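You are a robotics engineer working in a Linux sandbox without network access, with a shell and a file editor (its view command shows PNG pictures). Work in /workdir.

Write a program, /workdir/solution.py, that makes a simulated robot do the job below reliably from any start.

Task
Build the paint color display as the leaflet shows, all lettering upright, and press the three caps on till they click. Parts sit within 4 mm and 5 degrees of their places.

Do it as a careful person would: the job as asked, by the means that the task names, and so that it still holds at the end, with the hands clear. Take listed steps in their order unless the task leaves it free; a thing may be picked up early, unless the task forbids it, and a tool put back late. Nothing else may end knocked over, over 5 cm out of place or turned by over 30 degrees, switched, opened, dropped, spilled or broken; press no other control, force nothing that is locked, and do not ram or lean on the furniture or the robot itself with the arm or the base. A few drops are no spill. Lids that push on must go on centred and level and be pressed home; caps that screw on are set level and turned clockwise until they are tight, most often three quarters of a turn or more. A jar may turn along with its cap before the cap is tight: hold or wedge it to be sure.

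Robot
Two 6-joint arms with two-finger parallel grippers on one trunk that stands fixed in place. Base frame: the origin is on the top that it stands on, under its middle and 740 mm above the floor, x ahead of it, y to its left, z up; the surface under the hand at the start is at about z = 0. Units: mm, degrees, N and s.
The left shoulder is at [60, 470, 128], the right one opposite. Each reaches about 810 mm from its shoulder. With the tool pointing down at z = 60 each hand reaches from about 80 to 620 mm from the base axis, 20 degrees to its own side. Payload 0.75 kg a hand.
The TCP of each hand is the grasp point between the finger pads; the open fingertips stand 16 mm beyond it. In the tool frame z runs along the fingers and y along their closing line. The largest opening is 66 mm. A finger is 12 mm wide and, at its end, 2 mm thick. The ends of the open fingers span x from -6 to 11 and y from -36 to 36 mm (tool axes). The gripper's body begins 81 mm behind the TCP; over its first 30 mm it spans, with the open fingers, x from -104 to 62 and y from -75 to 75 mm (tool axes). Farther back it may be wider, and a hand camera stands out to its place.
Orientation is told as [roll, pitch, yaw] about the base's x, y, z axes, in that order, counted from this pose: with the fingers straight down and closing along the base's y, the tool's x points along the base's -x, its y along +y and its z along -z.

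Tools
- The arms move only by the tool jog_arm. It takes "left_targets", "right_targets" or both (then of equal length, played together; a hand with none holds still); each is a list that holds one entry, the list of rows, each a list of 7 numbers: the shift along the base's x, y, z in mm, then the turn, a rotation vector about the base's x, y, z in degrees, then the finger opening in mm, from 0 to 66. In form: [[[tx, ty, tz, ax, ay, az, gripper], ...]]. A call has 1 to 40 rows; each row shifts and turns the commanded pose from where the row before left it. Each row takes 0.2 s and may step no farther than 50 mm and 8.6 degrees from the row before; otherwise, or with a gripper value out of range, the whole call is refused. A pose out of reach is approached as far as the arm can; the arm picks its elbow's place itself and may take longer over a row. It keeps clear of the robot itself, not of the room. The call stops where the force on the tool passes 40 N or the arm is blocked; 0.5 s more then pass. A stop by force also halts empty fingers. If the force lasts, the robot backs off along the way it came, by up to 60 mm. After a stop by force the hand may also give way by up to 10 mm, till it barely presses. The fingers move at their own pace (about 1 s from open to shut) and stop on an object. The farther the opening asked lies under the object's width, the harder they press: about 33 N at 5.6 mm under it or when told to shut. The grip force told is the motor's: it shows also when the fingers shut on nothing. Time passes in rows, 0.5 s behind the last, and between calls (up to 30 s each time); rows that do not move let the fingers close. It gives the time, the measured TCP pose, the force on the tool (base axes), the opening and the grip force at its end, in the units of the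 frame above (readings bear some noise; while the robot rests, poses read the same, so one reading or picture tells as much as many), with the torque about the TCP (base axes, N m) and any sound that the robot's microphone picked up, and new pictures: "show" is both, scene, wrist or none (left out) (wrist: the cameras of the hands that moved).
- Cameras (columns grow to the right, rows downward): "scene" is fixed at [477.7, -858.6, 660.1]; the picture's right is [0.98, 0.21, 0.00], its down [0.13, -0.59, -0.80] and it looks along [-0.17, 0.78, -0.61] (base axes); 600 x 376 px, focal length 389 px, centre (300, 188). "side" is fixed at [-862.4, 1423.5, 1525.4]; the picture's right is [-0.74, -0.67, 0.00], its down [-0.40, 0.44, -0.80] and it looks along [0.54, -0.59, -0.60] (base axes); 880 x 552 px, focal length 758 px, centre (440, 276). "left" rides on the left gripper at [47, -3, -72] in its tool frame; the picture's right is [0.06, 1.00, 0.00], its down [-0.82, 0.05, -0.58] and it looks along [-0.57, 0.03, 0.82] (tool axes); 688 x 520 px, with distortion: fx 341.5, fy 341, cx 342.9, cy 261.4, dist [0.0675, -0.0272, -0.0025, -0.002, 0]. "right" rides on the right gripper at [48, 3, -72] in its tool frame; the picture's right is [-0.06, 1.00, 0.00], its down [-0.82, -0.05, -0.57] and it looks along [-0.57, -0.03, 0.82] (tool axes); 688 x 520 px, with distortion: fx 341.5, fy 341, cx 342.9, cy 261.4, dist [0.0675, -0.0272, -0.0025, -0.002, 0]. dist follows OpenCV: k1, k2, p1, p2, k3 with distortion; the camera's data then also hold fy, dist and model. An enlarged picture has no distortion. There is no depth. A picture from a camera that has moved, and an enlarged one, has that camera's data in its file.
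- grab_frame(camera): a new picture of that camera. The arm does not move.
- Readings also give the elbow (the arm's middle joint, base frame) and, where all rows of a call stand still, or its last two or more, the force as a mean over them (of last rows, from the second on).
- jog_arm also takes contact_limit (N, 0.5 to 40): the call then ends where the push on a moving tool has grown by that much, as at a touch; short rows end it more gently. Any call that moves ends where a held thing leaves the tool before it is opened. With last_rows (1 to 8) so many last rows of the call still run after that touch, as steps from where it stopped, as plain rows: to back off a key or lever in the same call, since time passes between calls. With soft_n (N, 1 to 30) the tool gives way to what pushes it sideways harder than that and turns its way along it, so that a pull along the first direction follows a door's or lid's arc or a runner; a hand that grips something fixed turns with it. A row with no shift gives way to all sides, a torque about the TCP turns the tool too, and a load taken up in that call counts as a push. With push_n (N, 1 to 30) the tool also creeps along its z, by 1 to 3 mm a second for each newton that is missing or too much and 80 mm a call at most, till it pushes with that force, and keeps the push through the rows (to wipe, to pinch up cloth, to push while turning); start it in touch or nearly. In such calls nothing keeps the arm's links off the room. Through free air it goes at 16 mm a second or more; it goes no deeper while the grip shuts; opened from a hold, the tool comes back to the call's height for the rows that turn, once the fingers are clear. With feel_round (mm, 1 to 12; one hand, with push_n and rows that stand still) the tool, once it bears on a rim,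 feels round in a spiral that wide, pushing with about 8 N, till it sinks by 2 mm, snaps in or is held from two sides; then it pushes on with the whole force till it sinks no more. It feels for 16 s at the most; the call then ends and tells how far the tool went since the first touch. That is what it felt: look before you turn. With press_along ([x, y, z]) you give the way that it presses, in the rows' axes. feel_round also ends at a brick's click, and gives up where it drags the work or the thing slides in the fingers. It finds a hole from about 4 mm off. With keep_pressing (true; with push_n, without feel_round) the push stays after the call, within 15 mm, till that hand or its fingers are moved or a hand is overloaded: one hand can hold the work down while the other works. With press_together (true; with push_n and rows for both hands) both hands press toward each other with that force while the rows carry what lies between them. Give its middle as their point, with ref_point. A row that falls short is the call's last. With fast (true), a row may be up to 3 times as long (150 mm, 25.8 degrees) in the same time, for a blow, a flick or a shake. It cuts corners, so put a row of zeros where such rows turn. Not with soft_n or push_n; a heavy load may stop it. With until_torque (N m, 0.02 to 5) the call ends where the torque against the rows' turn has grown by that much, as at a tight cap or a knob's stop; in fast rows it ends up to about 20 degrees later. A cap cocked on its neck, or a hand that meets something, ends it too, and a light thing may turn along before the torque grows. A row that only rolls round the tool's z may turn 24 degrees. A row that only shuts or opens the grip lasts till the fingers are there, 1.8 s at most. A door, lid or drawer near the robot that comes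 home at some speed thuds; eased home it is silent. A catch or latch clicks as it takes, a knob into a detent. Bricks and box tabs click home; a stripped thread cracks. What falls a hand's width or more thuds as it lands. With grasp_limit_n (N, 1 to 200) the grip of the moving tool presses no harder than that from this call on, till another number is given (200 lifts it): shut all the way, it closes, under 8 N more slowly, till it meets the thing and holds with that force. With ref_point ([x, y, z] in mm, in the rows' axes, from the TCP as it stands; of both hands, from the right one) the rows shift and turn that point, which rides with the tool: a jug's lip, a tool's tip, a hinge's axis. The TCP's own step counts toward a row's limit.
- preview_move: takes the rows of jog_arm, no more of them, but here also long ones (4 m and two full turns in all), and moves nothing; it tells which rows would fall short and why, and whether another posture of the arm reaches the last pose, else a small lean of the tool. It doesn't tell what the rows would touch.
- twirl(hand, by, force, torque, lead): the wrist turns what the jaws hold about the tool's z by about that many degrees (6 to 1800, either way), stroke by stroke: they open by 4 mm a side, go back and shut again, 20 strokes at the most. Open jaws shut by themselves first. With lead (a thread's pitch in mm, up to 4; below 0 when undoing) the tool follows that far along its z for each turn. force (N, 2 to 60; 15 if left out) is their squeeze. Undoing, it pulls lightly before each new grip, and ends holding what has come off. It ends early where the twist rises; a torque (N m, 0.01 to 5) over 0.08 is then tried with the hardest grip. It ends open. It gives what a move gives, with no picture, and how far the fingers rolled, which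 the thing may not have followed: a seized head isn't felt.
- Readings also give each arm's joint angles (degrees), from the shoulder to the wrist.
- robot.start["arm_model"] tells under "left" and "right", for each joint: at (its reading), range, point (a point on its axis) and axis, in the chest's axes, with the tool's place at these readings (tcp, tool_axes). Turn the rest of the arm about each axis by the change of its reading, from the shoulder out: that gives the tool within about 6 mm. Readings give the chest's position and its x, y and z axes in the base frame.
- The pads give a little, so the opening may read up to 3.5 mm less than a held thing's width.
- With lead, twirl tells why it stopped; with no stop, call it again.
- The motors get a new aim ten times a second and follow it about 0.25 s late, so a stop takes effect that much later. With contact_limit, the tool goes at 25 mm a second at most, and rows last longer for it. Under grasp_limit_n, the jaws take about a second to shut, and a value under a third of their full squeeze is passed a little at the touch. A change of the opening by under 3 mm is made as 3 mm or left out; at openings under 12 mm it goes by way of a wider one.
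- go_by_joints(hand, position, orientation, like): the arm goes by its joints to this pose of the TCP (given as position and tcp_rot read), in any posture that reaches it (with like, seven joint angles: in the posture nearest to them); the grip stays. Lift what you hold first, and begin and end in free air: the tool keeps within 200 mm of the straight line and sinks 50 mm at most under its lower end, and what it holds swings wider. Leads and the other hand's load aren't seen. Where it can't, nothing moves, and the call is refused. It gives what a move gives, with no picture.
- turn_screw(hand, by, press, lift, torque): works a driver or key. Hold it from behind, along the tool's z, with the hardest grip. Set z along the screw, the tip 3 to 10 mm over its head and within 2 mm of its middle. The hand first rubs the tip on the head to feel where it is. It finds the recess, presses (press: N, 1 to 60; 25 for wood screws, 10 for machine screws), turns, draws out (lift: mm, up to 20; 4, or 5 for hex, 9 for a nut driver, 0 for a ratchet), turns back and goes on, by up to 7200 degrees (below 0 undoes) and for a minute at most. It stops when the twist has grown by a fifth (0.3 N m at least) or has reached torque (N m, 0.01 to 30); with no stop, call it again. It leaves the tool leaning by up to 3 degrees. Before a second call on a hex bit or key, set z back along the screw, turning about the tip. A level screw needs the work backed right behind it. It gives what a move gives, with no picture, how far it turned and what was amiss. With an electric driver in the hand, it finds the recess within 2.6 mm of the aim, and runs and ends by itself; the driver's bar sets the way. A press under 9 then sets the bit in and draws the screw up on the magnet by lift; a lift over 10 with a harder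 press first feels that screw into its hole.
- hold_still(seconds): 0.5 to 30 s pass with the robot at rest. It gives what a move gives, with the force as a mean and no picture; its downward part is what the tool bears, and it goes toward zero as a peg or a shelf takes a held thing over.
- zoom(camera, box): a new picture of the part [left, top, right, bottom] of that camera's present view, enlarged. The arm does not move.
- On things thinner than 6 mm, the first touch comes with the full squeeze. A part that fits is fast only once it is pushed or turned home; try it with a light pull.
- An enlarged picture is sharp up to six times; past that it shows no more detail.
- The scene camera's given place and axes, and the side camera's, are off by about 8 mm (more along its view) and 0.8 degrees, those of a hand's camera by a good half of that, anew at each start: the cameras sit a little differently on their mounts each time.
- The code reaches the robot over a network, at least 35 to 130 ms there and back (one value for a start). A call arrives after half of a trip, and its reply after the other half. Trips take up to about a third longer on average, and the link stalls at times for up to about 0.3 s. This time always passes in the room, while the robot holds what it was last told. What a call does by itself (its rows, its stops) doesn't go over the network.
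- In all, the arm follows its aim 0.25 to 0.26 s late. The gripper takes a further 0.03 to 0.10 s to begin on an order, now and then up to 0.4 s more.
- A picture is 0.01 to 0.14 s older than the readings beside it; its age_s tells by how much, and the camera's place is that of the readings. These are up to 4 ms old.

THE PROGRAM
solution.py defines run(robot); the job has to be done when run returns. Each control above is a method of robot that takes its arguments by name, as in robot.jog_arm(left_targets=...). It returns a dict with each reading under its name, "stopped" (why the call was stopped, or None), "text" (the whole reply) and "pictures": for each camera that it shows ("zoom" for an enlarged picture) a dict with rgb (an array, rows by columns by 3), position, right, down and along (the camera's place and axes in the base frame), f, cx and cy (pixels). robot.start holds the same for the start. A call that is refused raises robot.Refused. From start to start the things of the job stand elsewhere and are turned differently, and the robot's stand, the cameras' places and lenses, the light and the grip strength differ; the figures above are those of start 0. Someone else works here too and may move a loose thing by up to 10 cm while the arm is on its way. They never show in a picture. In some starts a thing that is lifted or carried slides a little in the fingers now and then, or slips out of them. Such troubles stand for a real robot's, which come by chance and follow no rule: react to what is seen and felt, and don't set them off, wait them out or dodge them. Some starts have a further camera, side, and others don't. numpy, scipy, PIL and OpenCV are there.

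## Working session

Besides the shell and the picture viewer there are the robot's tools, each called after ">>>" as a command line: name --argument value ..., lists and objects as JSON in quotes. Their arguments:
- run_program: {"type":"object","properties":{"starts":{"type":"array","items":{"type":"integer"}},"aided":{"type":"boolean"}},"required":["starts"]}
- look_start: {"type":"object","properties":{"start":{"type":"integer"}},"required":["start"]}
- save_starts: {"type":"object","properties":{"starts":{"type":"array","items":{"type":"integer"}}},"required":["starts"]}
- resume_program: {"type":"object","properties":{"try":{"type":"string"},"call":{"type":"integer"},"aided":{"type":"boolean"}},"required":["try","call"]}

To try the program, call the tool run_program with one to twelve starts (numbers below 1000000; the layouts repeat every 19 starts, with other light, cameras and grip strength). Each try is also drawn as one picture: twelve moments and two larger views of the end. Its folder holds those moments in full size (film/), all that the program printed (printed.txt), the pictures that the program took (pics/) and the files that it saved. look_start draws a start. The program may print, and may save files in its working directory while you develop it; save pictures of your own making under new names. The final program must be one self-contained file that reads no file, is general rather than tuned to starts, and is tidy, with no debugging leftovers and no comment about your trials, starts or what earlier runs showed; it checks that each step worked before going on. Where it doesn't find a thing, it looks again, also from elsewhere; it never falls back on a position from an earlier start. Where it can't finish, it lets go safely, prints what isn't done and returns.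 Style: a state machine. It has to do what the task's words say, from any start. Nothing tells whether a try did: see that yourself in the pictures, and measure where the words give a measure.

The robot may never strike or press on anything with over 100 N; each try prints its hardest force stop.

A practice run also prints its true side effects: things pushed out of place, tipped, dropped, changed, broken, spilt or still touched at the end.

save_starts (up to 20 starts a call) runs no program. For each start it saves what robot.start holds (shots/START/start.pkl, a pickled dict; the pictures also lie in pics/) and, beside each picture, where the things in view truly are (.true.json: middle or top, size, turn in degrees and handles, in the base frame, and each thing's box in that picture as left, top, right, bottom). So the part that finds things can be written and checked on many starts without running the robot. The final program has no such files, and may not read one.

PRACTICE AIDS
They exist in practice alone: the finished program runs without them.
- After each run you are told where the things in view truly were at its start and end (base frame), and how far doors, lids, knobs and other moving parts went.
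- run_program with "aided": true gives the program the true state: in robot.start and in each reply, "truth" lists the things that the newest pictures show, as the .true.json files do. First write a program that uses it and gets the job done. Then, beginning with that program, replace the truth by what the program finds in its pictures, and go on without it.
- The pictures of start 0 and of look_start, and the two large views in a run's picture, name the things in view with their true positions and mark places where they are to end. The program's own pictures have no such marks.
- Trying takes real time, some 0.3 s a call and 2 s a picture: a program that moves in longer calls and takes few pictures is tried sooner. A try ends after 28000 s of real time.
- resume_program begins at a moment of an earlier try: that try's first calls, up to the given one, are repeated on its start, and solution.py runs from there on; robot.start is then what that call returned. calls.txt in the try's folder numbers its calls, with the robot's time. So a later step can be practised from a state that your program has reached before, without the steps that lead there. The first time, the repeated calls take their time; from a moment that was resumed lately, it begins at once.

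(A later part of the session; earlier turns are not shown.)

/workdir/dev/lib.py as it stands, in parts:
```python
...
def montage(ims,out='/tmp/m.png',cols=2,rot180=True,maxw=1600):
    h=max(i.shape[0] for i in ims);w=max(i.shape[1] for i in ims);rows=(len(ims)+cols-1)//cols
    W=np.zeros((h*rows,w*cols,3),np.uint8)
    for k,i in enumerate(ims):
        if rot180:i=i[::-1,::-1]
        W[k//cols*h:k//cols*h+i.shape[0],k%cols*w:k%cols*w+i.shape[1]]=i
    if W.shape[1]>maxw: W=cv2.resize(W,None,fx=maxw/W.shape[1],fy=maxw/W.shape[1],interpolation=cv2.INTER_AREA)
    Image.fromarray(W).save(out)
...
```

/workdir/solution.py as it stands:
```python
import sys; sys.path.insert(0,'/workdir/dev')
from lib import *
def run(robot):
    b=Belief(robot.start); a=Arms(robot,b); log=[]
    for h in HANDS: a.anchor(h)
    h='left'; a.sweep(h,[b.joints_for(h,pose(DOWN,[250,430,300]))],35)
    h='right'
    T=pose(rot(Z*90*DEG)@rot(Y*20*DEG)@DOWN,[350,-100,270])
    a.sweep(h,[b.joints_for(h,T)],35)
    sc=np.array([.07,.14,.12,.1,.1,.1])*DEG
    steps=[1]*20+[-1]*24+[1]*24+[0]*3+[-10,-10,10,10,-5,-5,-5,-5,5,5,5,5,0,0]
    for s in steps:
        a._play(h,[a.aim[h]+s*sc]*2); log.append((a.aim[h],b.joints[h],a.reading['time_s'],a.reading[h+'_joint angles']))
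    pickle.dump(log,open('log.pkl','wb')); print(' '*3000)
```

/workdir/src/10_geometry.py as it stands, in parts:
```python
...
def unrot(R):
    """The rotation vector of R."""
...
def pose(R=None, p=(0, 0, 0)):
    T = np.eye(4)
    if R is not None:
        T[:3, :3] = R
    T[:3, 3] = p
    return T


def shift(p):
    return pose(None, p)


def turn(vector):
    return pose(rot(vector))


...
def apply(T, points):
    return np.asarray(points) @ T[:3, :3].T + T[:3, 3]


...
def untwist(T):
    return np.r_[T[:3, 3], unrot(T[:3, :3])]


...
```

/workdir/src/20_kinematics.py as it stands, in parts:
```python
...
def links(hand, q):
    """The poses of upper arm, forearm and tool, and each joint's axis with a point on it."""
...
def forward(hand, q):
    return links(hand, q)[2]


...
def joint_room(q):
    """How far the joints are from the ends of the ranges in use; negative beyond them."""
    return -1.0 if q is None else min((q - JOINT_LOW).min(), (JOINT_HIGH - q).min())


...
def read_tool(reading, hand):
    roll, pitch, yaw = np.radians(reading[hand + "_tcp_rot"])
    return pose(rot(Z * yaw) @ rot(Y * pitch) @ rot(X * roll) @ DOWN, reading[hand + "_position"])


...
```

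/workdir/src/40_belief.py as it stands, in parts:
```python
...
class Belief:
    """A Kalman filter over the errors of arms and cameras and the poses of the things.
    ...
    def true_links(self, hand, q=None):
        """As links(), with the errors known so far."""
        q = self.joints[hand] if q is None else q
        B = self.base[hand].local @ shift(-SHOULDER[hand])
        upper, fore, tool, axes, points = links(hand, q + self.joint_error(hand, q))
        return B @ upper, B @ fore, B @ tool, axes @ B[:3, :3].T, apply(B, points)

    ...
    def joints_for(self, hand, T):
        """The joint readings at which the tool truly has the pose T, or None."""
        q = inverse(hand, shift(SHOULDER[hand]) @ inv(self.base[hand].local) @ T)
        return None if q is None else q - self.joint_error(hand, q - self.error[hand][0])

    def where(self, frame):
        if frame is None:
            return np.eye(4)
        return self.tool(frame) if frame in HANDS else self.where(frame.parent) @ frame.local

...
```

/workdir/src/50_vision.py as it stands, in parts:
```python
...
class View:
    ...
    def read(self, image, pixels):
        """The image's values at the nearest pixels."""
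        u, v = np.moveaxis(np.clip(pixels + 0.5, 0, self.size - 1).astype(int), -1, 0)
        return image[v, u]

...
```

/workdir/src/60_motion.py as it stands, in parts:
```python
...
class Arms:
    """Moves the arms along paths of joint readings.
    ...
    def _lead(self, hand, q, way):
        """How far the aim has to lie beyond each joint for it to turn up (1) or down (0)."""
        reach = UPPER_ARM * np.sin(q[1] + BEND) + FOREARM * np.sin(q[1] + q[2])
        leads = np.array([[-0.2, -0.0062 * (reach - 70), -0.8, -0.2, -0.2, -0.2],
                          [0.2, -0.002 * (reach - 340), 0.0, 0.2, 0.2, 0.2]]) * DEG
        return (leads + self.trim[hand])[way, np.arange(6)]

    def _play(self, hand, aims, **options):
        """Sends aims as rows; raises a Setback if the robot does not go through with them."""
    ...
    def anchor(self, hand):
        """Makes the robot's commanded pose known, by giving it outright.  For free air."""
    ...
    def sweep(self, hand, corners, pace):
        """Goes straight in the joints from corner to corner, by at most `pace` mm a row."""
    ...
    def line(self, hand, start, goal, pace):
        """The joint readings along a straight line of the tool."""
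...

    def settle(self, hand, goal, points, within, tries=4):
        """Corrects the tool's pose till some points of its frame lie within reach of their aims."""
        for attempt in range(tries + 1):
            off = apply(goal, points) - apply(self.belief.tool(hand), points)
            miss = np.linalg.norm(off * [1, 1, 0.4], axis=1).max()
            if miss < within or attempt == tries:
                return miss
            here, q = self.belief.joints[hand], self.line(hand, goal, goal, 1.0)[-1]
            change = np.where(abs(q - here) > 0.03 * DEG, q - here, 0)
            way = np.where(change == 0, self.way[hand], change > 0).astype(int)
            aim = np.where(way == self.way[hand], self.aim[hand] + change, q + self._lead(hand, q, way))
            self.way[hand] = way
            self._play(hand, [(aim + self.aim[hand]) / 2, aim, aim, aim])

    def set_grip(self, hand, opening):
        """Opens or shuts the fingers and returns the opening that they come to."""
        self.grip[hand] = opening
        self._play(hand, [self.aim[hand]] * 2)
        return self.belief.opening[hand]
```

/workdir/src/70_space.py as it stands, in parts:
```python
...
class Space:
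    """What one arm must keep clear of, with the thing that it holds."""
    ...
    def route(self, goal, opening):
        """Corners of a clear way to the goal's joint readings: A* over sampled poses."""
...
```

>>> run_program --starts '[4]' --aided true

```text
start 4: the program crashed; ended at 6 s after 3 calls; force stops 0; side effects: none; picture: runs/010_start4/film.png
truly, at the start (base frame, mm): display plinth middle [355.0, -30.0, 17.0], turned -90.0 degrees; title sign middle [344.0, -451.0, 16.0], turned 81.0 degrees; top rail middle [466.0, -84.0, 6.0], turned 91.0 degrees; grooved post middle [302.0, -229.0, 93.0], turned -70.0 degrees; grooved post middle [325.0, -291.0, 93.0], turned -70.0 degrees; grooved post middle [347.0, -353.0, 93.0], turned -70.0 degrees; red sample slat middle [533.0, 313.0, 16.0], turned -14.0 degrees; orange sample slat middle [325.0, 443.0, 16.0], turned -177.0 degrees; yellow sample slat middle [483.0, 199.0, 16.0], turned -66.0 degrees; white sample slat middle [233.0, 65.0, 16.0], turned 11.0 degrees; black sample slat middle [467.0, 95.0, 16.0], turned -50.0 degrees; blue sample slat middle [195.0, 260.0, 16.0], turned -95.0 degrees; green sample slat middle [80.0, 294.0, 16.0], turned -125.0 degrees; pink sample slat middle [176.0, 149.0, 16.0], turned -90.0 degrees; china post cap middle [207.0, -63.0, 12.0], turned 117.0 degrees; china post cap middle [543.0, -406.0, 12.0], turned -114.0 degrees
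truly, at the end (base frame, mm): display plinth middle [355.0, -30.0, 17.0], turned -90.0 degrees; title sign middle [344.0, -451.0, 16.0], turned 81.0 degrees; top rail middle [466.0, -84.0, 6.0], turned 91.0 degrees; grooved post middle [302.0, -229.0, 93.0], turned -70.0 degrees; grooved post middle [325.0, -291.0, 93.0], turned -70.0 degrees; grooved post middle [347.0, -353.0, 93.0], turned -70.0 degrees; red sample slat middle [533.0, 313.0, 16.0], turned -14.0 degrees; orange sample slat middle [325.0, 443.0, 16.0], turned -177.0 degrees; yellow sample slat middle [483.0, 199.0, 16.0], turned -66.0 degrees; white sample slat middle [233.0, 65.0, 16.0], turned 11.0 degrees; black sample slat middle [467.0, 95.0, 16.0], turned -50.0 degrees; blue sample slat middle [195.0, 260.0, 16.0], turned -95.0 degrees; green sample slat middle [80.0, 294.0, 16.0], turned -125.0 degrees; pink sample slat middle [176.0, 149.0, 16.0], turned -90.0 degrees; china post cap middle [207.0, -63.0, 12.0], turned 117.0 degrees; china post cap middle [543.0, -406.0, 12.0], turned -114.0 degrees
Traceback (most recent call last):
  File "solution.py", line 9, in run
    a.sweep(h,[b.joints_for(h,T)],35)
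    ~~~~~~~^^^^^^^^^^^^^^^^^^^^^^^^^^
  File "/workdir/src/60_motion.py", line 94, in sweep
    poses = [forward(hand, here + s * (corner - here)) for s in shares]
                                       ~~~~~~~^~~~~~
TypeError: unsupported operand type(s) for -: 'NoneType' and 'float'
```

```bash
cd /workdir; sed -i 's/rot(Y\*20\*DEG)@DOWN,\[350,-100,270\]/rot(Y*-20*DEG)@DOWN,[350,-100,260]/' solution.py; cat >> dev/lib.py <<'E'
def plot(series,w=520,h=400,title=''):
    im=np.full((h,w,3),255,np.uint8); A=np.vstack(series); lo,hi=A.min(0),A.max(0); hi=np.maximum(hi,lo+1e-9)
    f=lambda p:(int(30+(p[0]-lo[0])/(hi[0]-lo[0])*(w-45)),int(h-20-(p[1]-lo[1])/(hi[1]-lo[1])*(h-45)))
    for S,c in zip(series,itertools.cycle([(0,0,255),(255,0,0),(0,150,0),(0,0,0),(200,120,0)])):
        for p,q in zip(S,S[1:]): cv2.line(im,f(p),f(q),c,1)
        for p in S: cv2.circle(im,f(p),2,c,-1)
    cv2.putText(im,f'{title} x {lo[0]:.2f}..{hi[0]:.2f} y {lo[1]:.2f}..{hi[1]:.2f}',(5,14),0,.45,(0,0,0)); return im
E
```

```text
(no output)
```

>>> run_program --starts '[4]' --aided true

```text
start 4: the program ran to its end; ended at 94 s after 89 calls; force stops 0; side effects: none; picture: runs/011_start4/film.png
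truly, at the start (base frame, mm): display plinth middle [355.0, -30.0, 17.0], turned -90.0 degrees; title sign middle [344.0, -451.0, 16.0], turned 81.0 degrees; top rail middle [466.0, -84.0, 6.0], turned 91.0 degrees; grooved post middle [302.0, -229.0, 93.0], turned -70.0 degrees; grooved post middle [325.0, -291.0, 93.0], turned -70.0 degrees; grooved post middle [347.0, -353.0, 93.0], turned -70.0 degrees; red sample slat middle [533.0, 313.0, 16.0], turned -14.0 degrees; orange sample slat middle [325.0, 443.0, 16.0], turned -177.0 degrees; yellow sample slat middle [483.0, 199.0, 16.0], turned -66.0 degrees; white sample slat middle [233.0, 65.0, 16.0], turned 11.0 degrees; black sample slat middle [467.0, 95.0, 16.0], turned -50.0 degrees; blue sample slat middle [195.0, 260.0, 16.0], turned -95.0 degrees; green sample slat middle [80.0, 294.0, 16.0], turned -125.0 degrees; pink sample slat middle [176.0, 149.0, 16.0], turned -90.0 degrees; china post cap middle [207.0, -63.0, 12.0], turned 117.0 degrees; china post cap middle [543.0, -406.0, 12.0], turned -114.0 degrees
truly, at the end (base frame, mm): display plinth middle [355.0, -30.0, 17.0], turned -90.0 degrees; title sign middle [344.0, -451.0, 16.0], turned 81.0 degrees; top rail middle [466.0, -84.0, 6.0], turned 91.0 degrees; grooved post middle [302.0, -229.0, 93.0], turned -70.0 degrees; grooved post middle [325.0, -291.0, 93.0], turned -70.0 degrees; grooved post middle [347.0, -353.0, 93.0], turned -70.0 degrees; red sample slat middle [533.0, 313.0, 16.0], turned -14.0 degrees; orange sample slat middle [325.0, 443.0, 16.0], turned -177.0 degrees; yellow sample slat middle [483.0, 199.0, 16.0], turned -66.0 degrees; white sample slat middle [233.0, 65.0, 16.0], turned 11.0 degrees; black sample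 slat middle [467.0, 95.0, 16.0], turned -50.0 degrees; blue sample slat middle [195.0, 260.0, 16.0], turned -95.0 degrees; green sample slat middle [80.0, 294.0, 16.0], turned -125.0 degrees; pink sample slat middle [176.0, 149.0, 16.0], turned -90.0 degrees; china post cap middle [207.0, -63.0, 12.0], turned 117.0 degrees; china post cap middle [543.0, -406.0, 12.0], turned -114.0 degrees
```

```bash
cd /workdir; python - <<'E'
import sys; sys.path.insert(0,'dev')
from lib import *
L=pickle.load(open('runs/011_start4/log.pkl','rb')); A=np.array([l[0] for l in L])/DEG; Q=np.array([l[1] for l in L])/DEG; n=np.arange(len(L))
print(Q[0],np.diff([l[2] for l in L])[:5])
montage([plot([np.c_[n,A[:,j]-A[0,j]],np.c_[n,Q[:,j]-A[0,j]]],640,420,f'j{j}') for j in range(6)],cols=3,rot180=False,maxw=2000)
E
```

```text
[ 46.02  12.08  70.71  13.81  82.84 -43.79] [0.9 1.  1.  1.  1. ]
```

View /tmp/m.png

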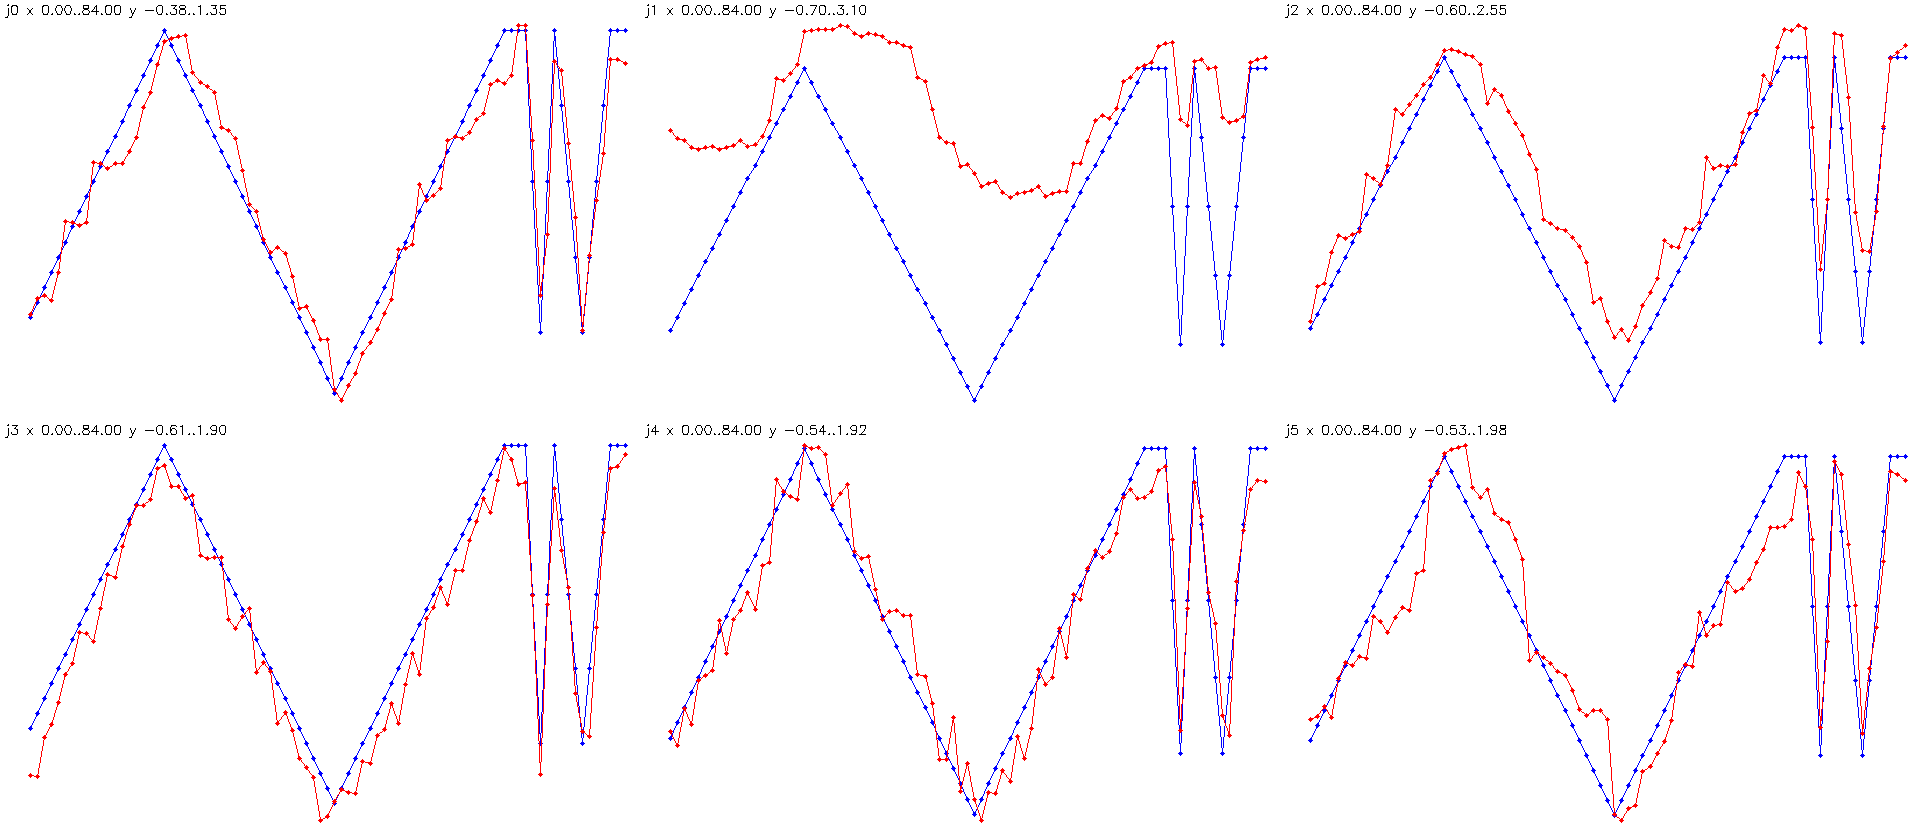

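```bash
cd /workdir; python - <<'E'
p='src/60_motion.py'; s=open(p).read()
a=s.index("    def settle("); b=s.index("    def set_grip(")
s=s[:a]+'''    def _nudge(self, hand, change, extra=0.0):
        """Turns some joints a little; the aims of the others go to where friction holds them."""
        here = self.belief.joints[hand]
        self.way[hand] = np.where(change == 0, self.way[hand], change > 0).astype(int)
        middle = (self._lead(hand, here, np.zeros(6, int)) + self._lead(hand, here, np.ones(6, int))) / 2
        aim = here + np.where(change == 0, middle, change + self._lead(hand, here, self.way[hand]) + extra)
        self._play(hand, [(aim + self.aim[hand]) / 2, aim, aim])

    def _swung(self, hand, points, height):
        """The joint readings, with the shoulder turned till the tool's points are at a height."""
        q = self.belief.joints[hand].copy()
        for _ in range(3):
            _, _, tool, axes, pivots = self.belief.true_links(hand, q)
            middle = apply(tool, points).mean(0)
            q[1] += (height - middle[2]) / np.cross(axes[1], middle - pivots[1])[2]
        return q

    def swing(self, hand, points, height):
        """Raises or lowers points of the tool by the shoulder alone, which keeps them in line."""
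        self._nudge(hand, self._swung(hand, points, height) - self.belief.joints[hand])

    def align(self, hand, goal, points, within, tries=8):
        """Corrects the other joints till a swing brings the tool's points onto the goal's.

        The joints move by jerks, so the wrist's, with their short levers, do most of it.
        """
        wanted, extra = apply(goal, points), np.zeros(6)
        for attempt in range(tries + 1):
            _, _, tool, axes, pivots = self.belief.true_links(hand, self._swung(hand, points, wanted[:, 2].mean()))
            at = apply(tool, points)
            miss = np.linalg.norm((wanted - at) * [1, 1, 0.5], axis=1).max()
            tilt = unrot(goal[:3, :3] @ tool[:3, :3].T)
            if (miss < within and np.linalg.norm(tilt) < 1.2 * DEG) or attempt == tries:
                return miss
            J = np.cross(axes[:, None], at - pivots[:, None]).reshape(6, -1).T / np.sqrt(len(points))
            J, error = np.vstack([J, 25 * axes.T]), np.r_[(wanted - at).ravel() / np.sqrt(len(points)), 25 * tilt]
            lever = np.linalg.norm(J, axis=0) * [1, 0, 1, 1, 1, 1]
            best = (np.inf, None)
            for chosen in itertools.product((False, True), repeat=5):
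                moving = np.array([chosen[0], True, *chosen[1:]])
                change = np.zeros(6)
                change[moving] = np.linalg.solve(J[:, moving].T @ J[:, moving] + 100 * np.eye(moving.sum()),
                                                 J[:, moving].T @ error)
                cost = ((J @ change - error) ** 2).sum() + ((0.07 * DEG * lever[moving]) ** 2).sum()
                if any(chosen) and cost < best[0]:
                    best = (cost, change)
            change, before = best[1], self.belief.joints[hand]
            if abs(change[1]) < 0.4 * DEG:
                change[1] = 0
            change[1] = self._keep_height(hand, points, change)
            extra *= np.sign(extra) == np.sign(change)
            self._nudge(hand, change, extra)
            extra += np.clip(0.6 * (before + change - self.belief.joints[hand]), -0.1 * DEG, 0.1 * DEG) * (change != 0)

    def _keep_height(self, hand, points, change):
        """The shoulder's turn that undoes what the other joints' change does to the height."""
        _, _, tool, axes, pivots = self.belief.true_links(hand)
        rise = np.cross(axes, apply(tool, points).mean(0) - pivots)[:, 2]
        gained = rise @ change - rise[1] * change[1]
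        return -gained / rise[1] if abs(gained) > 1.5 else 0.0

'''+s[b:]
s=s.replace("""            if abs(change[1]) < 0.4 * DEG:
                change[1] = 0
""","")
s=s.replace("[[-0.2, -0.0062 * (reach - 70), -0.8, -0.2, -0.2, -0.2],","[[-0.13, -0.0056 * (reach - 70), -0.55, -0.13, -0.16, -0.2],").replace("[0.2, -0.002 * (reach - 340), 0.0, 0.2, 0.2, 0.2]]","[0.15, -0.002 * (reach - 300), -0.03, 0.18, 0.14, 0.2]]")
open(p,'w').write(s)
E
cat > /workdir/solution.py <<'E'
import sys; sys.path.insert(0,'/workdir/dev')
from lib import *
def run(robot):
    b=Belief(robot.start); a=Arms(robot,b); rng=np.random.default_rng(0); log=[]
    for h in HANDS: a.anchor(h)
    h='left'; a.sweep(h,[b.joints_for(h,pose(DOWN,[250,430,300]))],35)
    h='right'; n=[0]; nd=a._nudge
    def nudge(*x):
        q=b.joints[h]; nd(*x); n[0]+=1; log.append((q,x[1],a.aim[h],b.joints[h]))
    a._nudge=nudge
    for k in range(26):
        P=pose(rot(Z*rng.uniform(70,110)*DEG*rng.choice([-1,1])),[rng.uniform(300,400),rng.uniform(-100,20),rng.uniform(235,245)])
        G=turn(Y*rng.uniform(-35,35)*DEG)@pose(DOWN); T=P@G; pts=apply(inv(G),[[44,0,-22],[-44,0,-22]])
        q=b.joints_for(h,shift(Z*8)@T)
        if joint_room(q)<0: continue
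        a.sweep(h,Space(b,h).route(q,OPEN),35); n[0]=0
        e=lambda T:(apply(b.tool(h),pts)-apply(T,pts))
        e0=e(shift(Z*8)@T).mean(0); m=a.align(h,T,pts,.45); c=n[0]
        z=apply(T,pts)[:,2].mean(); a.swing(h,pts,z); e1=e(T); a.swing(h,pts,z-4)
        print(k,e0,c,round(m,2),e1.ravel(),e(shift(Z*-4)@T).mean(0))
    pickle.dump(log,open('log.pkl','wb'))
    print(a.trim[h]/DEG)
E
```

```text
(no output)
```

>>> run_program --starts '[4]' --aided true

```text
start 4: the program ran to its end; ended at 160 s after 95 calls; force stops 0; side effects: none; picture: runs/012_start4/film.png
truly, at the start (base frame, mm): display plinth middle [355.0, -30.0, 17.0], turned -90.0 degrees; title sign middle [344.0, -451.0, 16.0], turned 81.0 degrees; top rail middle [466.0, -84.0, 6.0], turned 91.0 degrees; grooved post middle [302.0, -229.0, 93.0], turned -70.0 degrees; grooved post middle [325.0, -291.0, 93.0], turned -70.0 degrees; grooved post middle [347.0, -353.0, 93.0], turned -70.0 degrees; red sample slat middle [533.0, 313.0, 16.0], turned -14.0 degrees; orange sample slat middle [325.0, 443.0, 16.0], turned -177.0 degrees; yellow sample slat middle [483.0, 199.0, 16.0], turned -66.0 degrees; white sample slat middle [233.0, 65.0, 16.0], turned 11.0 degrees; black sample slat middle [467.0, 95.0, 16.0], turned -50.0 degrees; blue sample slat middle [195.0, 260.0, 16.0], turned -95.0 degrees; green sample slat middle [80.0, 294.0, 16.0], turned -125.0 degrees; pink sample slat middle [176.0, 149.0, 16.0], turned -90.0 degrees; china post cap middle [207.0, -63.0, 12.0], turned 117.0 degrees; china post cap middle [543.0, -406.0, 12.0], turned -114.0 degrees
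truly, at the end (base frame, mm): display plinth middle [355.0, -30.0, 17.0], turned -90.0 degrees; title sign middle [344.0, -451.0, 16.0], turned 81.0 degrees; top rail middle [466.0, -84.0, 6.0], turned 91.0 degrees; grooved post middle [302.0, -229.0, 93.0], turned -70.0 degrees; grooved post middle [325.0, -291.0, 93.0], turned -70.0 degrees; grooved post middle [347.0, -353.0, 93.0], turned -70.0 degrees; red sample slat middle [533.0, 313.0, 16.0], turned -14.0 degrees; orange sample slat middle [325.0, 443.0, 16.0], turned -177.0 degrees; yellow sample slat middle [483.0, 199.0, 16.0], turned -66.0 degrees; white sample slat middle [233.0, 65.0, 16.0], turned 11.0 degrees; black sample slat middle [467.0, 95.0, 16.0], turned -50.0 degrees; blue sample slat middle [195.0, 260.0, 16.0], turned -95.0 degrees; green sample slat middle [80.0, 294.0, 16.0], turned -125.0 degrees; pink sample slat middle [176.0, 149.0, 16.0], turned -90.0 degrees; china post cap middle [207.0, -63.0, 12.0], turned 117.0 degrees; china post cap middle [543.0, -406.0, 12.0], turned -114.0 degrees
1 [ 0.39 -0.6  -0.25] 8 0.22 [-0.36 -0.09  1.48 -0.27 -0.1   1.62] [ 0.53  0.62 -0.25]
2 [-0.78 -0.7  -2.66] 0 0.4 [-0.04 -0.34  0.6  -0.28 -0.44 -0.51] [0.44 0.31 2.35]
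3 [ 0.06 -0.14 -1.28] 4 0.21 [ 0.27 -0.34 -0.91  0.67 -0.33 -0.45] [ 0.71 -0.55 -2.48]
5 [ 0.14 -0.69 -1.49] 1 0.31 [ 0.09 -1.04  2.25  0.05 -1.05  2.77] [ 0.46 -0.8  -0.28]
7 [ 0.36  0.09 -0.94] 3 0.43 [ 0.31 -0.36  0.79  0.2  -0.34  1.32] [ 0.54 -0.04 -1.54]
8 [-0.25  0.48 -0.94] 2 0.43 [ 0.28  0.1   0.38  0.43  0.11 -0.06] [ 0.66  0.51 -1.34]
10 [ 0.41  0.32 -0.92] 8 0.6 [0.6  0.63 0.56 0.6  0.63 1.  ] [ 1.55  1.77 -0.92]
11 [-0.56  1.77  0.81] 3 0.24 [ 0.31  0.09  0.25  0.4   0.1  -0.42] [0.81 0.87 0.12]
19 [-0.61 -0.07 -0.21] 8 1.26 [ 1.52  1.46 -0.06  1.42  1.46 -1.35] [ 2.39  2.51 -0.5 ]
20 [0.78 0.48 1.02] 8 0.97 [0.85 1.59 2.25 0.89 1.6  1.8 ] [ 1.95  2.88 -1.38]
23 [0.62 1.52 1.94] 8 1.01 [ 0.65  0.86 -1.75  0.31  0.93 -0.97] [1.37 2.15 0.54]
24 [-0.43  0.31  0.92] 3 0.38 [-0.36  0.38 -0.13 -0.54  0.42 -0.83] [ 0.12  0.89 -1.98]
[[-0.   -0.37  0.18  0.07 -0.06 -0.09]
 [-0.09 -0.03  0.24  0.04 -0.28 -0.13]]
```

```bash
cd /workdir; python - <<'E'
import sys; sys.path.insert(0,'dev')
from lib import *
L=pickle.load(open('runs/012_start4/log.pkl','rb')); Q0,C,A,Q1=[np.array([l[i] for l in L])/DEG for i in range(4)]
for j in range(6):
    m=C[:,j]==0; d=Q1[:,j]-Q0[:,j]
    print(j,'held',m.sum(),np.round(d[m].mean(),3),np.round(d[m].std(),3),'moved',(~m).sum(),np.round((d-C[:,j])[~m].std(),3))
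for i in range(40,62): print(C[i],A[i]-Q0[i],Q1[i]-Q0[i])
def sc(x,y,t):
    im=plot([np.array([[-1,-1],[1,1]])*.6+[[0,0],[0,0]]]+[np.array([[a,b]]) for a,b in zip(x,y)],640,420,t); return im
montage([sc(np.clip(A[:,j]-Q0[:,j],-3,3),np.clip(Q1[:,j]-Q0[:,j],-3,3),f'j{j}') for j in range(6)],cols=3,rot180=False,maxw=2000)
E
```

```text
0 held 80 0.001 0.029 moved 0 nan
1 held 23 -0.007 0.057 moved 57 0.269
2 held 47 -0.146 0.384 moved 33 0.4
3 held 43 -0.026 0.068 moved 37 0.166
4 held 32 0.057 0.246 moved 48 0.301
5 held 47 -0.003 0.06 moved 33 0.176
[ 0.   -1.25  2.04 -0.37 -1.2  -0.14] [-0.02 -3.7   2.01 -0.44 -1.3  -0.43] [-0.01 -0.88  1.36 -0.38 -0.82 -0.01]
[ 0.   -0.65  1.08  0.   -0.76 -0.18] [-0.02 -3.19  1.15  0.1  -0.96 -0.54] [ 0.01 -0.4   0.57 -0.02 -0.47 -0.41]
[0.   0.   0.   0.   0.18 0.28] [-0.02 -1.39 -0.28  0.1   0.2   0.48] [ 0.03 -0.1   0.11 -0.07  0.08  0.41]
[0.   1.13 0.   0.   0.   0.  ] [-0.02  0.78 -0.28  0.1  -0.03 -0.05] [-0.02  1.19 -0.08  0.01  0.02 -0.09]
[0.   0.44 0.   0.   0.   0.  ] [-0.02  0.08 -0.28  0.1  -0.03 -0.05] [ 0.04  0.41  0.04 -0.09 -0.11  0.07]
[ 0.   -1.06  1.97 -0.13 -1.23 -0.35] [-0.02 -3.72  1.94 -0.19 -1.33 -0.63] [-0.1  -0.47  0.91 -0.27 -0.59 -0.09]
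[ 0.   -0.76  1.45  0.38 -0.93 -0.32] [-0.02 -3.51  1.52  0.72 -1.13 -0.7 ] [ 0.07 -0.46  0.75  0.42 -0.62 -0.32]
[ 0.   -0.68  1.23 -0.21 -0.71 -0.05] [-0.02 -3.52  1.39 -0.27 -1.   -0.44] [-0.02  0.07 -0.21 -0.35  0.16 -0.04]
[ 0.   -0.69  1.3   0.2  -0.76  0.  ] [-0.02 -3.64  1.56  0.54 -1.16 -0.08] [-0.01 -0.39  0.42  0.43 -0.36  0.03]
[ 0.    0.    0.   -0.18  0.24  0.  ] [-0.02 -1.54 -0.27 -0.26  0.22 -0.08] [-0.02  0.03 -1.18 -0.19  1.02 -0.06]
[ 0.   -0.92  1.74  0.   -1.17  0.  ] [-0.02 -3.55  1.7   0.1  -1.36 -0.08] [ 0.03 -0.13  0.73 -0.04 -0.61  0.04]
[ 0.   -0.7   1.31  0.   -0.79  0.  ] [-0.02 -3.43  1.37  0.1  -1.09 -0.08] [-0.    0.   -0.13  0.    0.12  0.02]
[ 0.   -0.73  1.36  0.   -0.86  0.  ] [-0.02 -3.56  1.52  0.1  -1.26 -0.08] [ 0.    0.05 -0.17 -0.04 -0.02  0.02]
[0.   1.51 0.   0.   0.   0.  ] [-0.02  1.06 -0.27  0.1  -0.06 -0.08] [-0.01  2.53 -1.78 -0.02  1.11  0.16]
[0.   0.34 0.   0.   0.   0.  ] [-0.02 -0.13 -0.27  0.1  -0.06 -0.08] [-0.01  0.97 -1.08 -0.02  0.56  0.01]
[ 0.   -1.43  2.46  0.1  -1.39  0.  ] [-0.02 -4.07  2.55  0.35 -1.49 -0.08] [-0.05 -1.17  1.75  0.37 -0.94 -0.03]
[ 0.   -0.72  1.22 -0.17 -0.91  0.  ] [-0.02 -3.44  1.41 -0.33 -1.11 -0.08] [ 0.04 -0.33  0.29 -0.08 -0.3   0.02]
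[ 0.   -0.67  1.13 -0.18 -0.77  0.  ] [-0.02 -3.48  1.42 -0.4  -1.07 -0.08] [-0.03 -0.4   0.42 -0.52 -0.37 -0.09]
[0.   0.   0.   0.42 0.19 0.  ] [-0.02 -1.5  -0.2   0.67  0.05 -0.08] [-0.    0.01 -0.74  0.52  0.66  0.06]
[ 0.   -0.74  1.26 -0.1  -0.9   0.  ] [-0.02 -3.34  1.35 -0.22 -1.1  -0.08] [ 0.   -0.53  0.74 -0.   -0.77  0.01]
[ 0.   -0.22  0.37 -0.1   0.    0.  ] [-0.02 -2.91  0.56 -0.27 -0.12 -0.08] [-0.01 -0.23  0.17 -0.   -0.08 -0.01]
[ 0.    0.    0.   -0.07  0.24  0.  ] [-0.02 -1.48 -0.2  -0.31  0.1  -0.08] [ 0.05 -0.03 -0.39 -0.53  0.5   0.08]
numpy/_core/_methods.py:222: RuntimeWarning: Degrees of freedom <= 0 for slice
  ret = _var(a, axis=axis, dtype=dtype, out=out, ddof=ddof,
numpy/_core/_methods.py:180: RuntimeWarning: invalid value encountered in divide
  arrmean = um.true_divide(arrmean, div, out=arrmean,
numpy/_core/_methods.py:214: RuntimeWarning: invalid value encountered in scalar divide
  ret = ret.dtype.type(ret / rcount)
```

View /tmp/m.png

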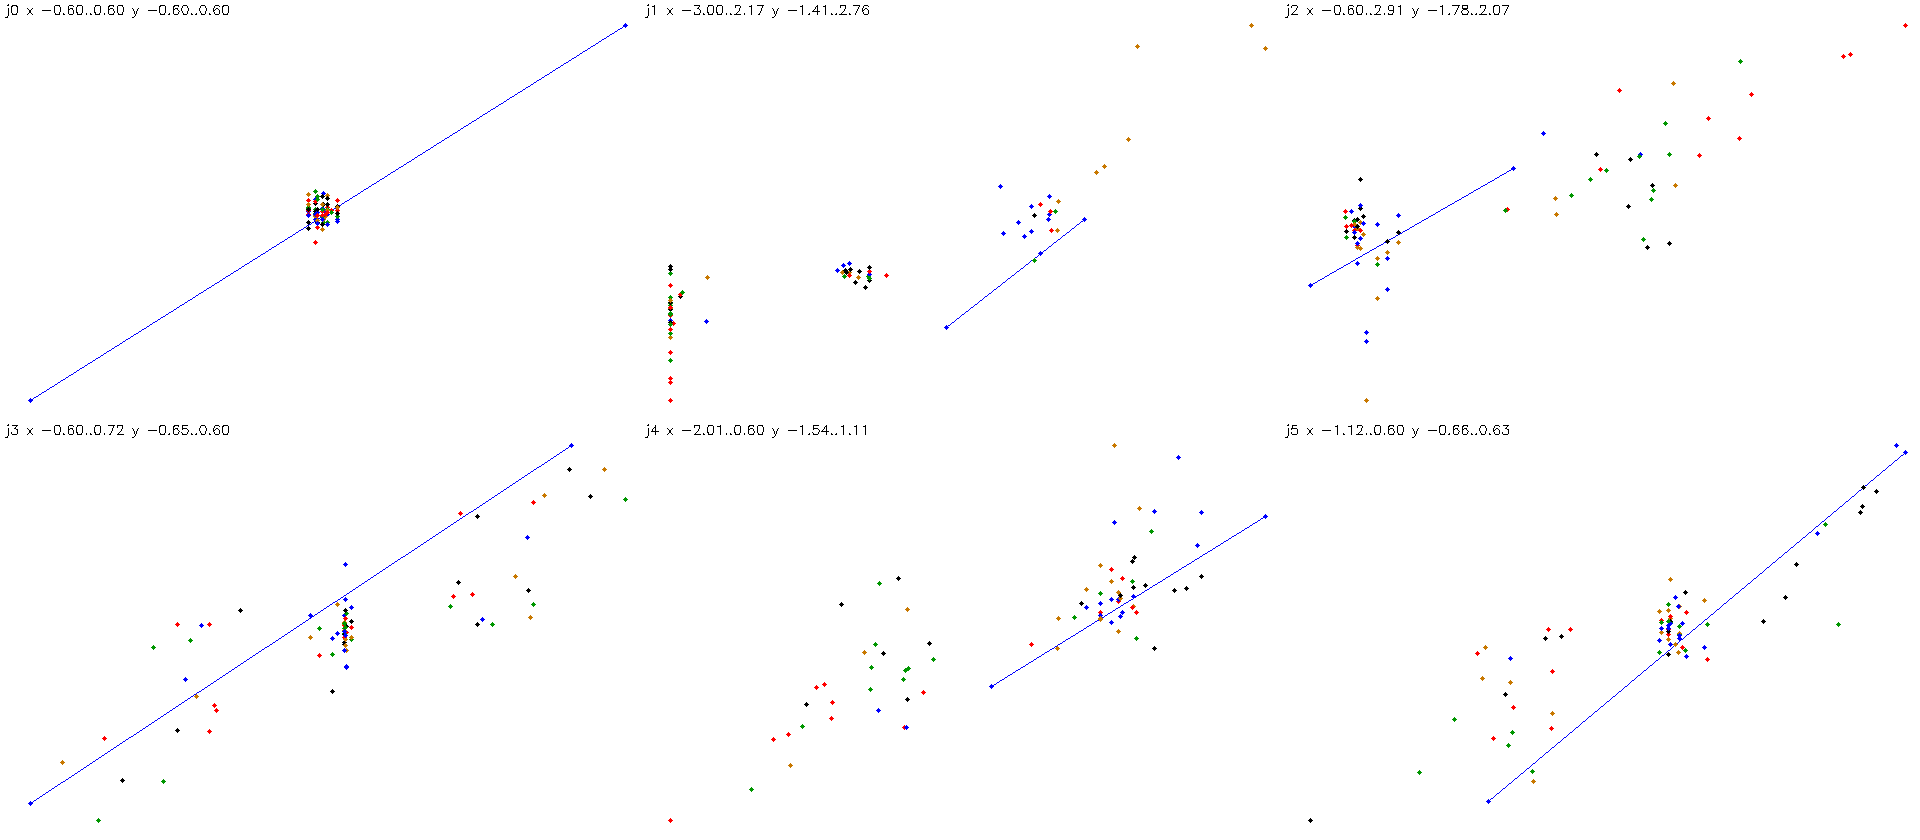

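```bash
cd /workdir; python - <<'E'
import sys; sys.path.insert(0,'dev')
import lib
from lib import *
from scipy.optimize import least_squares
D=[]
for s in (0,19,38):
  for e in pickle.load(open(f'runs/005_start{s}/log.pkl','rb')):
    if e[0]=='jog':
        h,r=e[1],e[4]; q=np.array(r[h+'_joint angles'])[[0,1,3,4,5,6]]*([-1,1,1,-1,1,-1] if h=='left' else 1)*DEG; D.append((h,q,read_tool(r,h)))
def res(x):
    lib.UPPER_ARM,lib.BEND,lib.FOREARM,lib.HAND=x[0],x[1]*DEG,x[2],x[3]
    return np.concatenate([untwist(inv(shift([x[4],x[5]*SIDE[h],x[6]])@forward(h,q))@T)*[1,1,1,300,300,300] for h,q,T in D])
o=least_squares(res,[305.9,11.22,300,199.72,0,0,0]); print(len(D),o.x.tolist(),o.fun.reshape(-1,6).std(0),np.sqrt(np.diag(np.linalg.inv(o.jac.T@o.jac)))*.2)
E
cat > /workdir/solution.py <<'E'
import sys; sys.path.insert(0,'/workdir/dev')
from lib import *
def run(robot):
    b=Belief(robot.start); a=Arms(robot,b); rng=np.random.default_rng(0); log=[]
    for h in HANDS: a.anchor(h)
    h='left'; a.sweep(h,[b.joints_for(h,pose(DOWN,[250,430,300]))],35)
    h='right'
    for k in range(60):
        P=pose(rot(Z*rng.uniform(70,110)*DEG*rng.choice([-1,1])),[rng.uniform(250,400),rng.uniform(-200,20),rng.uniform(235,265)])
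        G=turn(Y*rng.uniform(-35,35)*DEG)@pose(DOWN); T=P@G
        q=b.joints_for(h,shift(Z*8)@T)
        if joint_room(q)<0: continue
        a.sweep(h,Space(b,h).route(q,OPEN),35); keep=lambda t:log.append((t,a.aim[h],{k:v for k,v in a.reading.items() if k not in('truth','pictures')}))
        keep('sweep'); a._nudge(h,np.zeros(6)); keep('relax')
        if k>30 and k%4==0: a.anchored[h]=False; a.anchor(h); keep('anchor'); a._nudge(h,np.zeros(6)); keep('relax')
    pickle.dump(log,open('log.pkl','wb')); print(' '*3000)
E
```

```text
204 [305.90166680754203, 11.215580579774887, 299.83361617066856, 199.7973800740987, 0.13443283149270896, -0.1814843355780345, -0.05288030518124428] [0.25 0.22 0.29 0.23 0.25 0.36] [0.06 0.01 0.05 0.07 0.04 0.06 0.06]
```

>>> run_program --starts '[4]' --aided true

```text
start 4: the program ran to its end; ended at 243 s after 77 calls; force stops 0; side effects: none; picture: runs/013_start4/film.png
truly, at the start (base frame, mm): display plinth middle [355.0, -30.0, 17.0], turned -90.0 degrees; title sign middle [344.0, -451.0, 16.0], turned 81.0 degrees; top rail middle [466.0, -84.0, 6.0], turned 91.0 degrees; grooved post middle [302.0, -229.0, 93.0], turned -70.0 degrees; grooved post middle [325.0, -291.0, 93.0], turned -70.0 degrees; grooved post middle [347.0, -353.0, 93.0], turned -70.0 degrees; red sample slat middle [533.0, 313.0, 16.0], turned -14.0 degrees; orange sample slat middle [325.0, 443.0, 16.0], turned -177.0 degrees; yellow sample slat middle [483.0, 199.0, 16.0], turned -66.0 degrees; white sample slat middle [233.0, 65.0, 16.0], turned 11.0 degrees; black sample slat middle [467.0, 95.0, 16.0], turned -50.0 degrees; blue sample slat middle [195.0, 260.0, 16.0], turned -95.0 degrees; green sample slat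 middle [80.0, 294.0, 16.0], turned -125.0 degrees; pink sample slat middle [176.0, 149.0, 16.0], turned -90.0 degrees; china post cap middle [207.0, -63.0, 12.0], turned 117.0 degrees; china post cap middle [543.0, -406.0, 12.0], turned -114.0 degrees
truly, at the end (base frame, mm): display plinth middle [355.0, -30.0, 17.0], turned -90.0 degrees; title sign middle [344.0, -451.0, 16.0], turned 81.0 degrees; top rail middle [466.0, -84.0, 6.0], turned 91.0 degrees; grooved post middle [302.0, -229.0, 93.0], turned -70.0 degrees; grooved post middle [325.0, -291.0, 93.0], turned -70.0 degrees; grooved post middle [347.0, -353.0, 93.0], turned -70.0 degrees; red sample slat middle [533.0, 313.0, 16.0], turned -14.0 degrees; orange sample slat middle [325.0, 443.0, 16.0], turned -177.0 degrees; yellow sample slat middle [483.0, 199.0, 16.0], turned -66.0 degrees; white sample slat middle [233.0, 65.0, 16.0], turned 11.0 degrees; black sample slat middle [467.0, 95.0, 16.0], turned -50.0 degrees; blue sample slat middle [195.0, 260.0, 16.0], turned -95.0 degrees; green sample slat middle [80.0, 294.0, 16.0], turned -125.0 degrees; pink sample slat middle [176.0, 149.0, 16.0], turned -90.0 degrees; china post cap middle [207.0, -63.0, 12.0], turned 117.0 degrees; china post cap middle [543.0, -406.0, 12.0], turned -114.0 degrees
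```

```bash
cd /workdir; python - <<'E'
import sys; sys.path.insert(0,'dev')
from lib import *
L=pickle.load(open('runs/013_start4/log.pkl','rb')); h='right'; T=[];D=[];Q=[]
for t,aim,r in L:
    q=np.array(r[h+'_joint angles'])[[0,1,3,4,5,6]]*DEG; _,_,tool,ax,pv=links(h,q)
    F=np.array(r.get(h+'_mean force',r[h+'_force'])); M=np.array(r[h+'_wrist_torque'])
    T.append((ax*(np.cross(tool[:3,3]-pv,F)/1000+M)).sum(1)); D.append((aim-q)/DEG); Q.append(q/DEG)
T=np.array(T);D=np.array(D);Q=np.array(Q); ims=[]; n=np.arange(len(L))
for j in range(6):
    A=np.c_[T[:,j],np.ones(len(T))]
    c=np.linalg.lstsq(A,D[:,j],rcond=None)[0]; e=D[:,j]-A@c; print(j,c,e.std())
    ims.append(plot([np.c_[n,D[:,j]],np.c_[n,e]]+[np.array([[i,0.]]) for i in n if L[i][0]=='anchor'],640,330,f'j{j}'))
for j in range(6): ims.append(plot([np.array([[a,b]]) for a,b in zip(T[:,j],D[:,j])],640,330,f'j{j}'))
montage(ims,cols=3,rot180=False,maxw=2000)
E
```

```text
0 [-0.11  0.03] 0.11321237916185153
1 [ 0.48 -1.15] 0.6076217451697095
2 [-0.2  -0.32] 0.22370735422287705
3 [0.22 0.11] 0.17546340304919705
4 [ 0.01 -0.08] 0.18830672708857668
5 [-2.67  0.08] 0.23871423286239082
```

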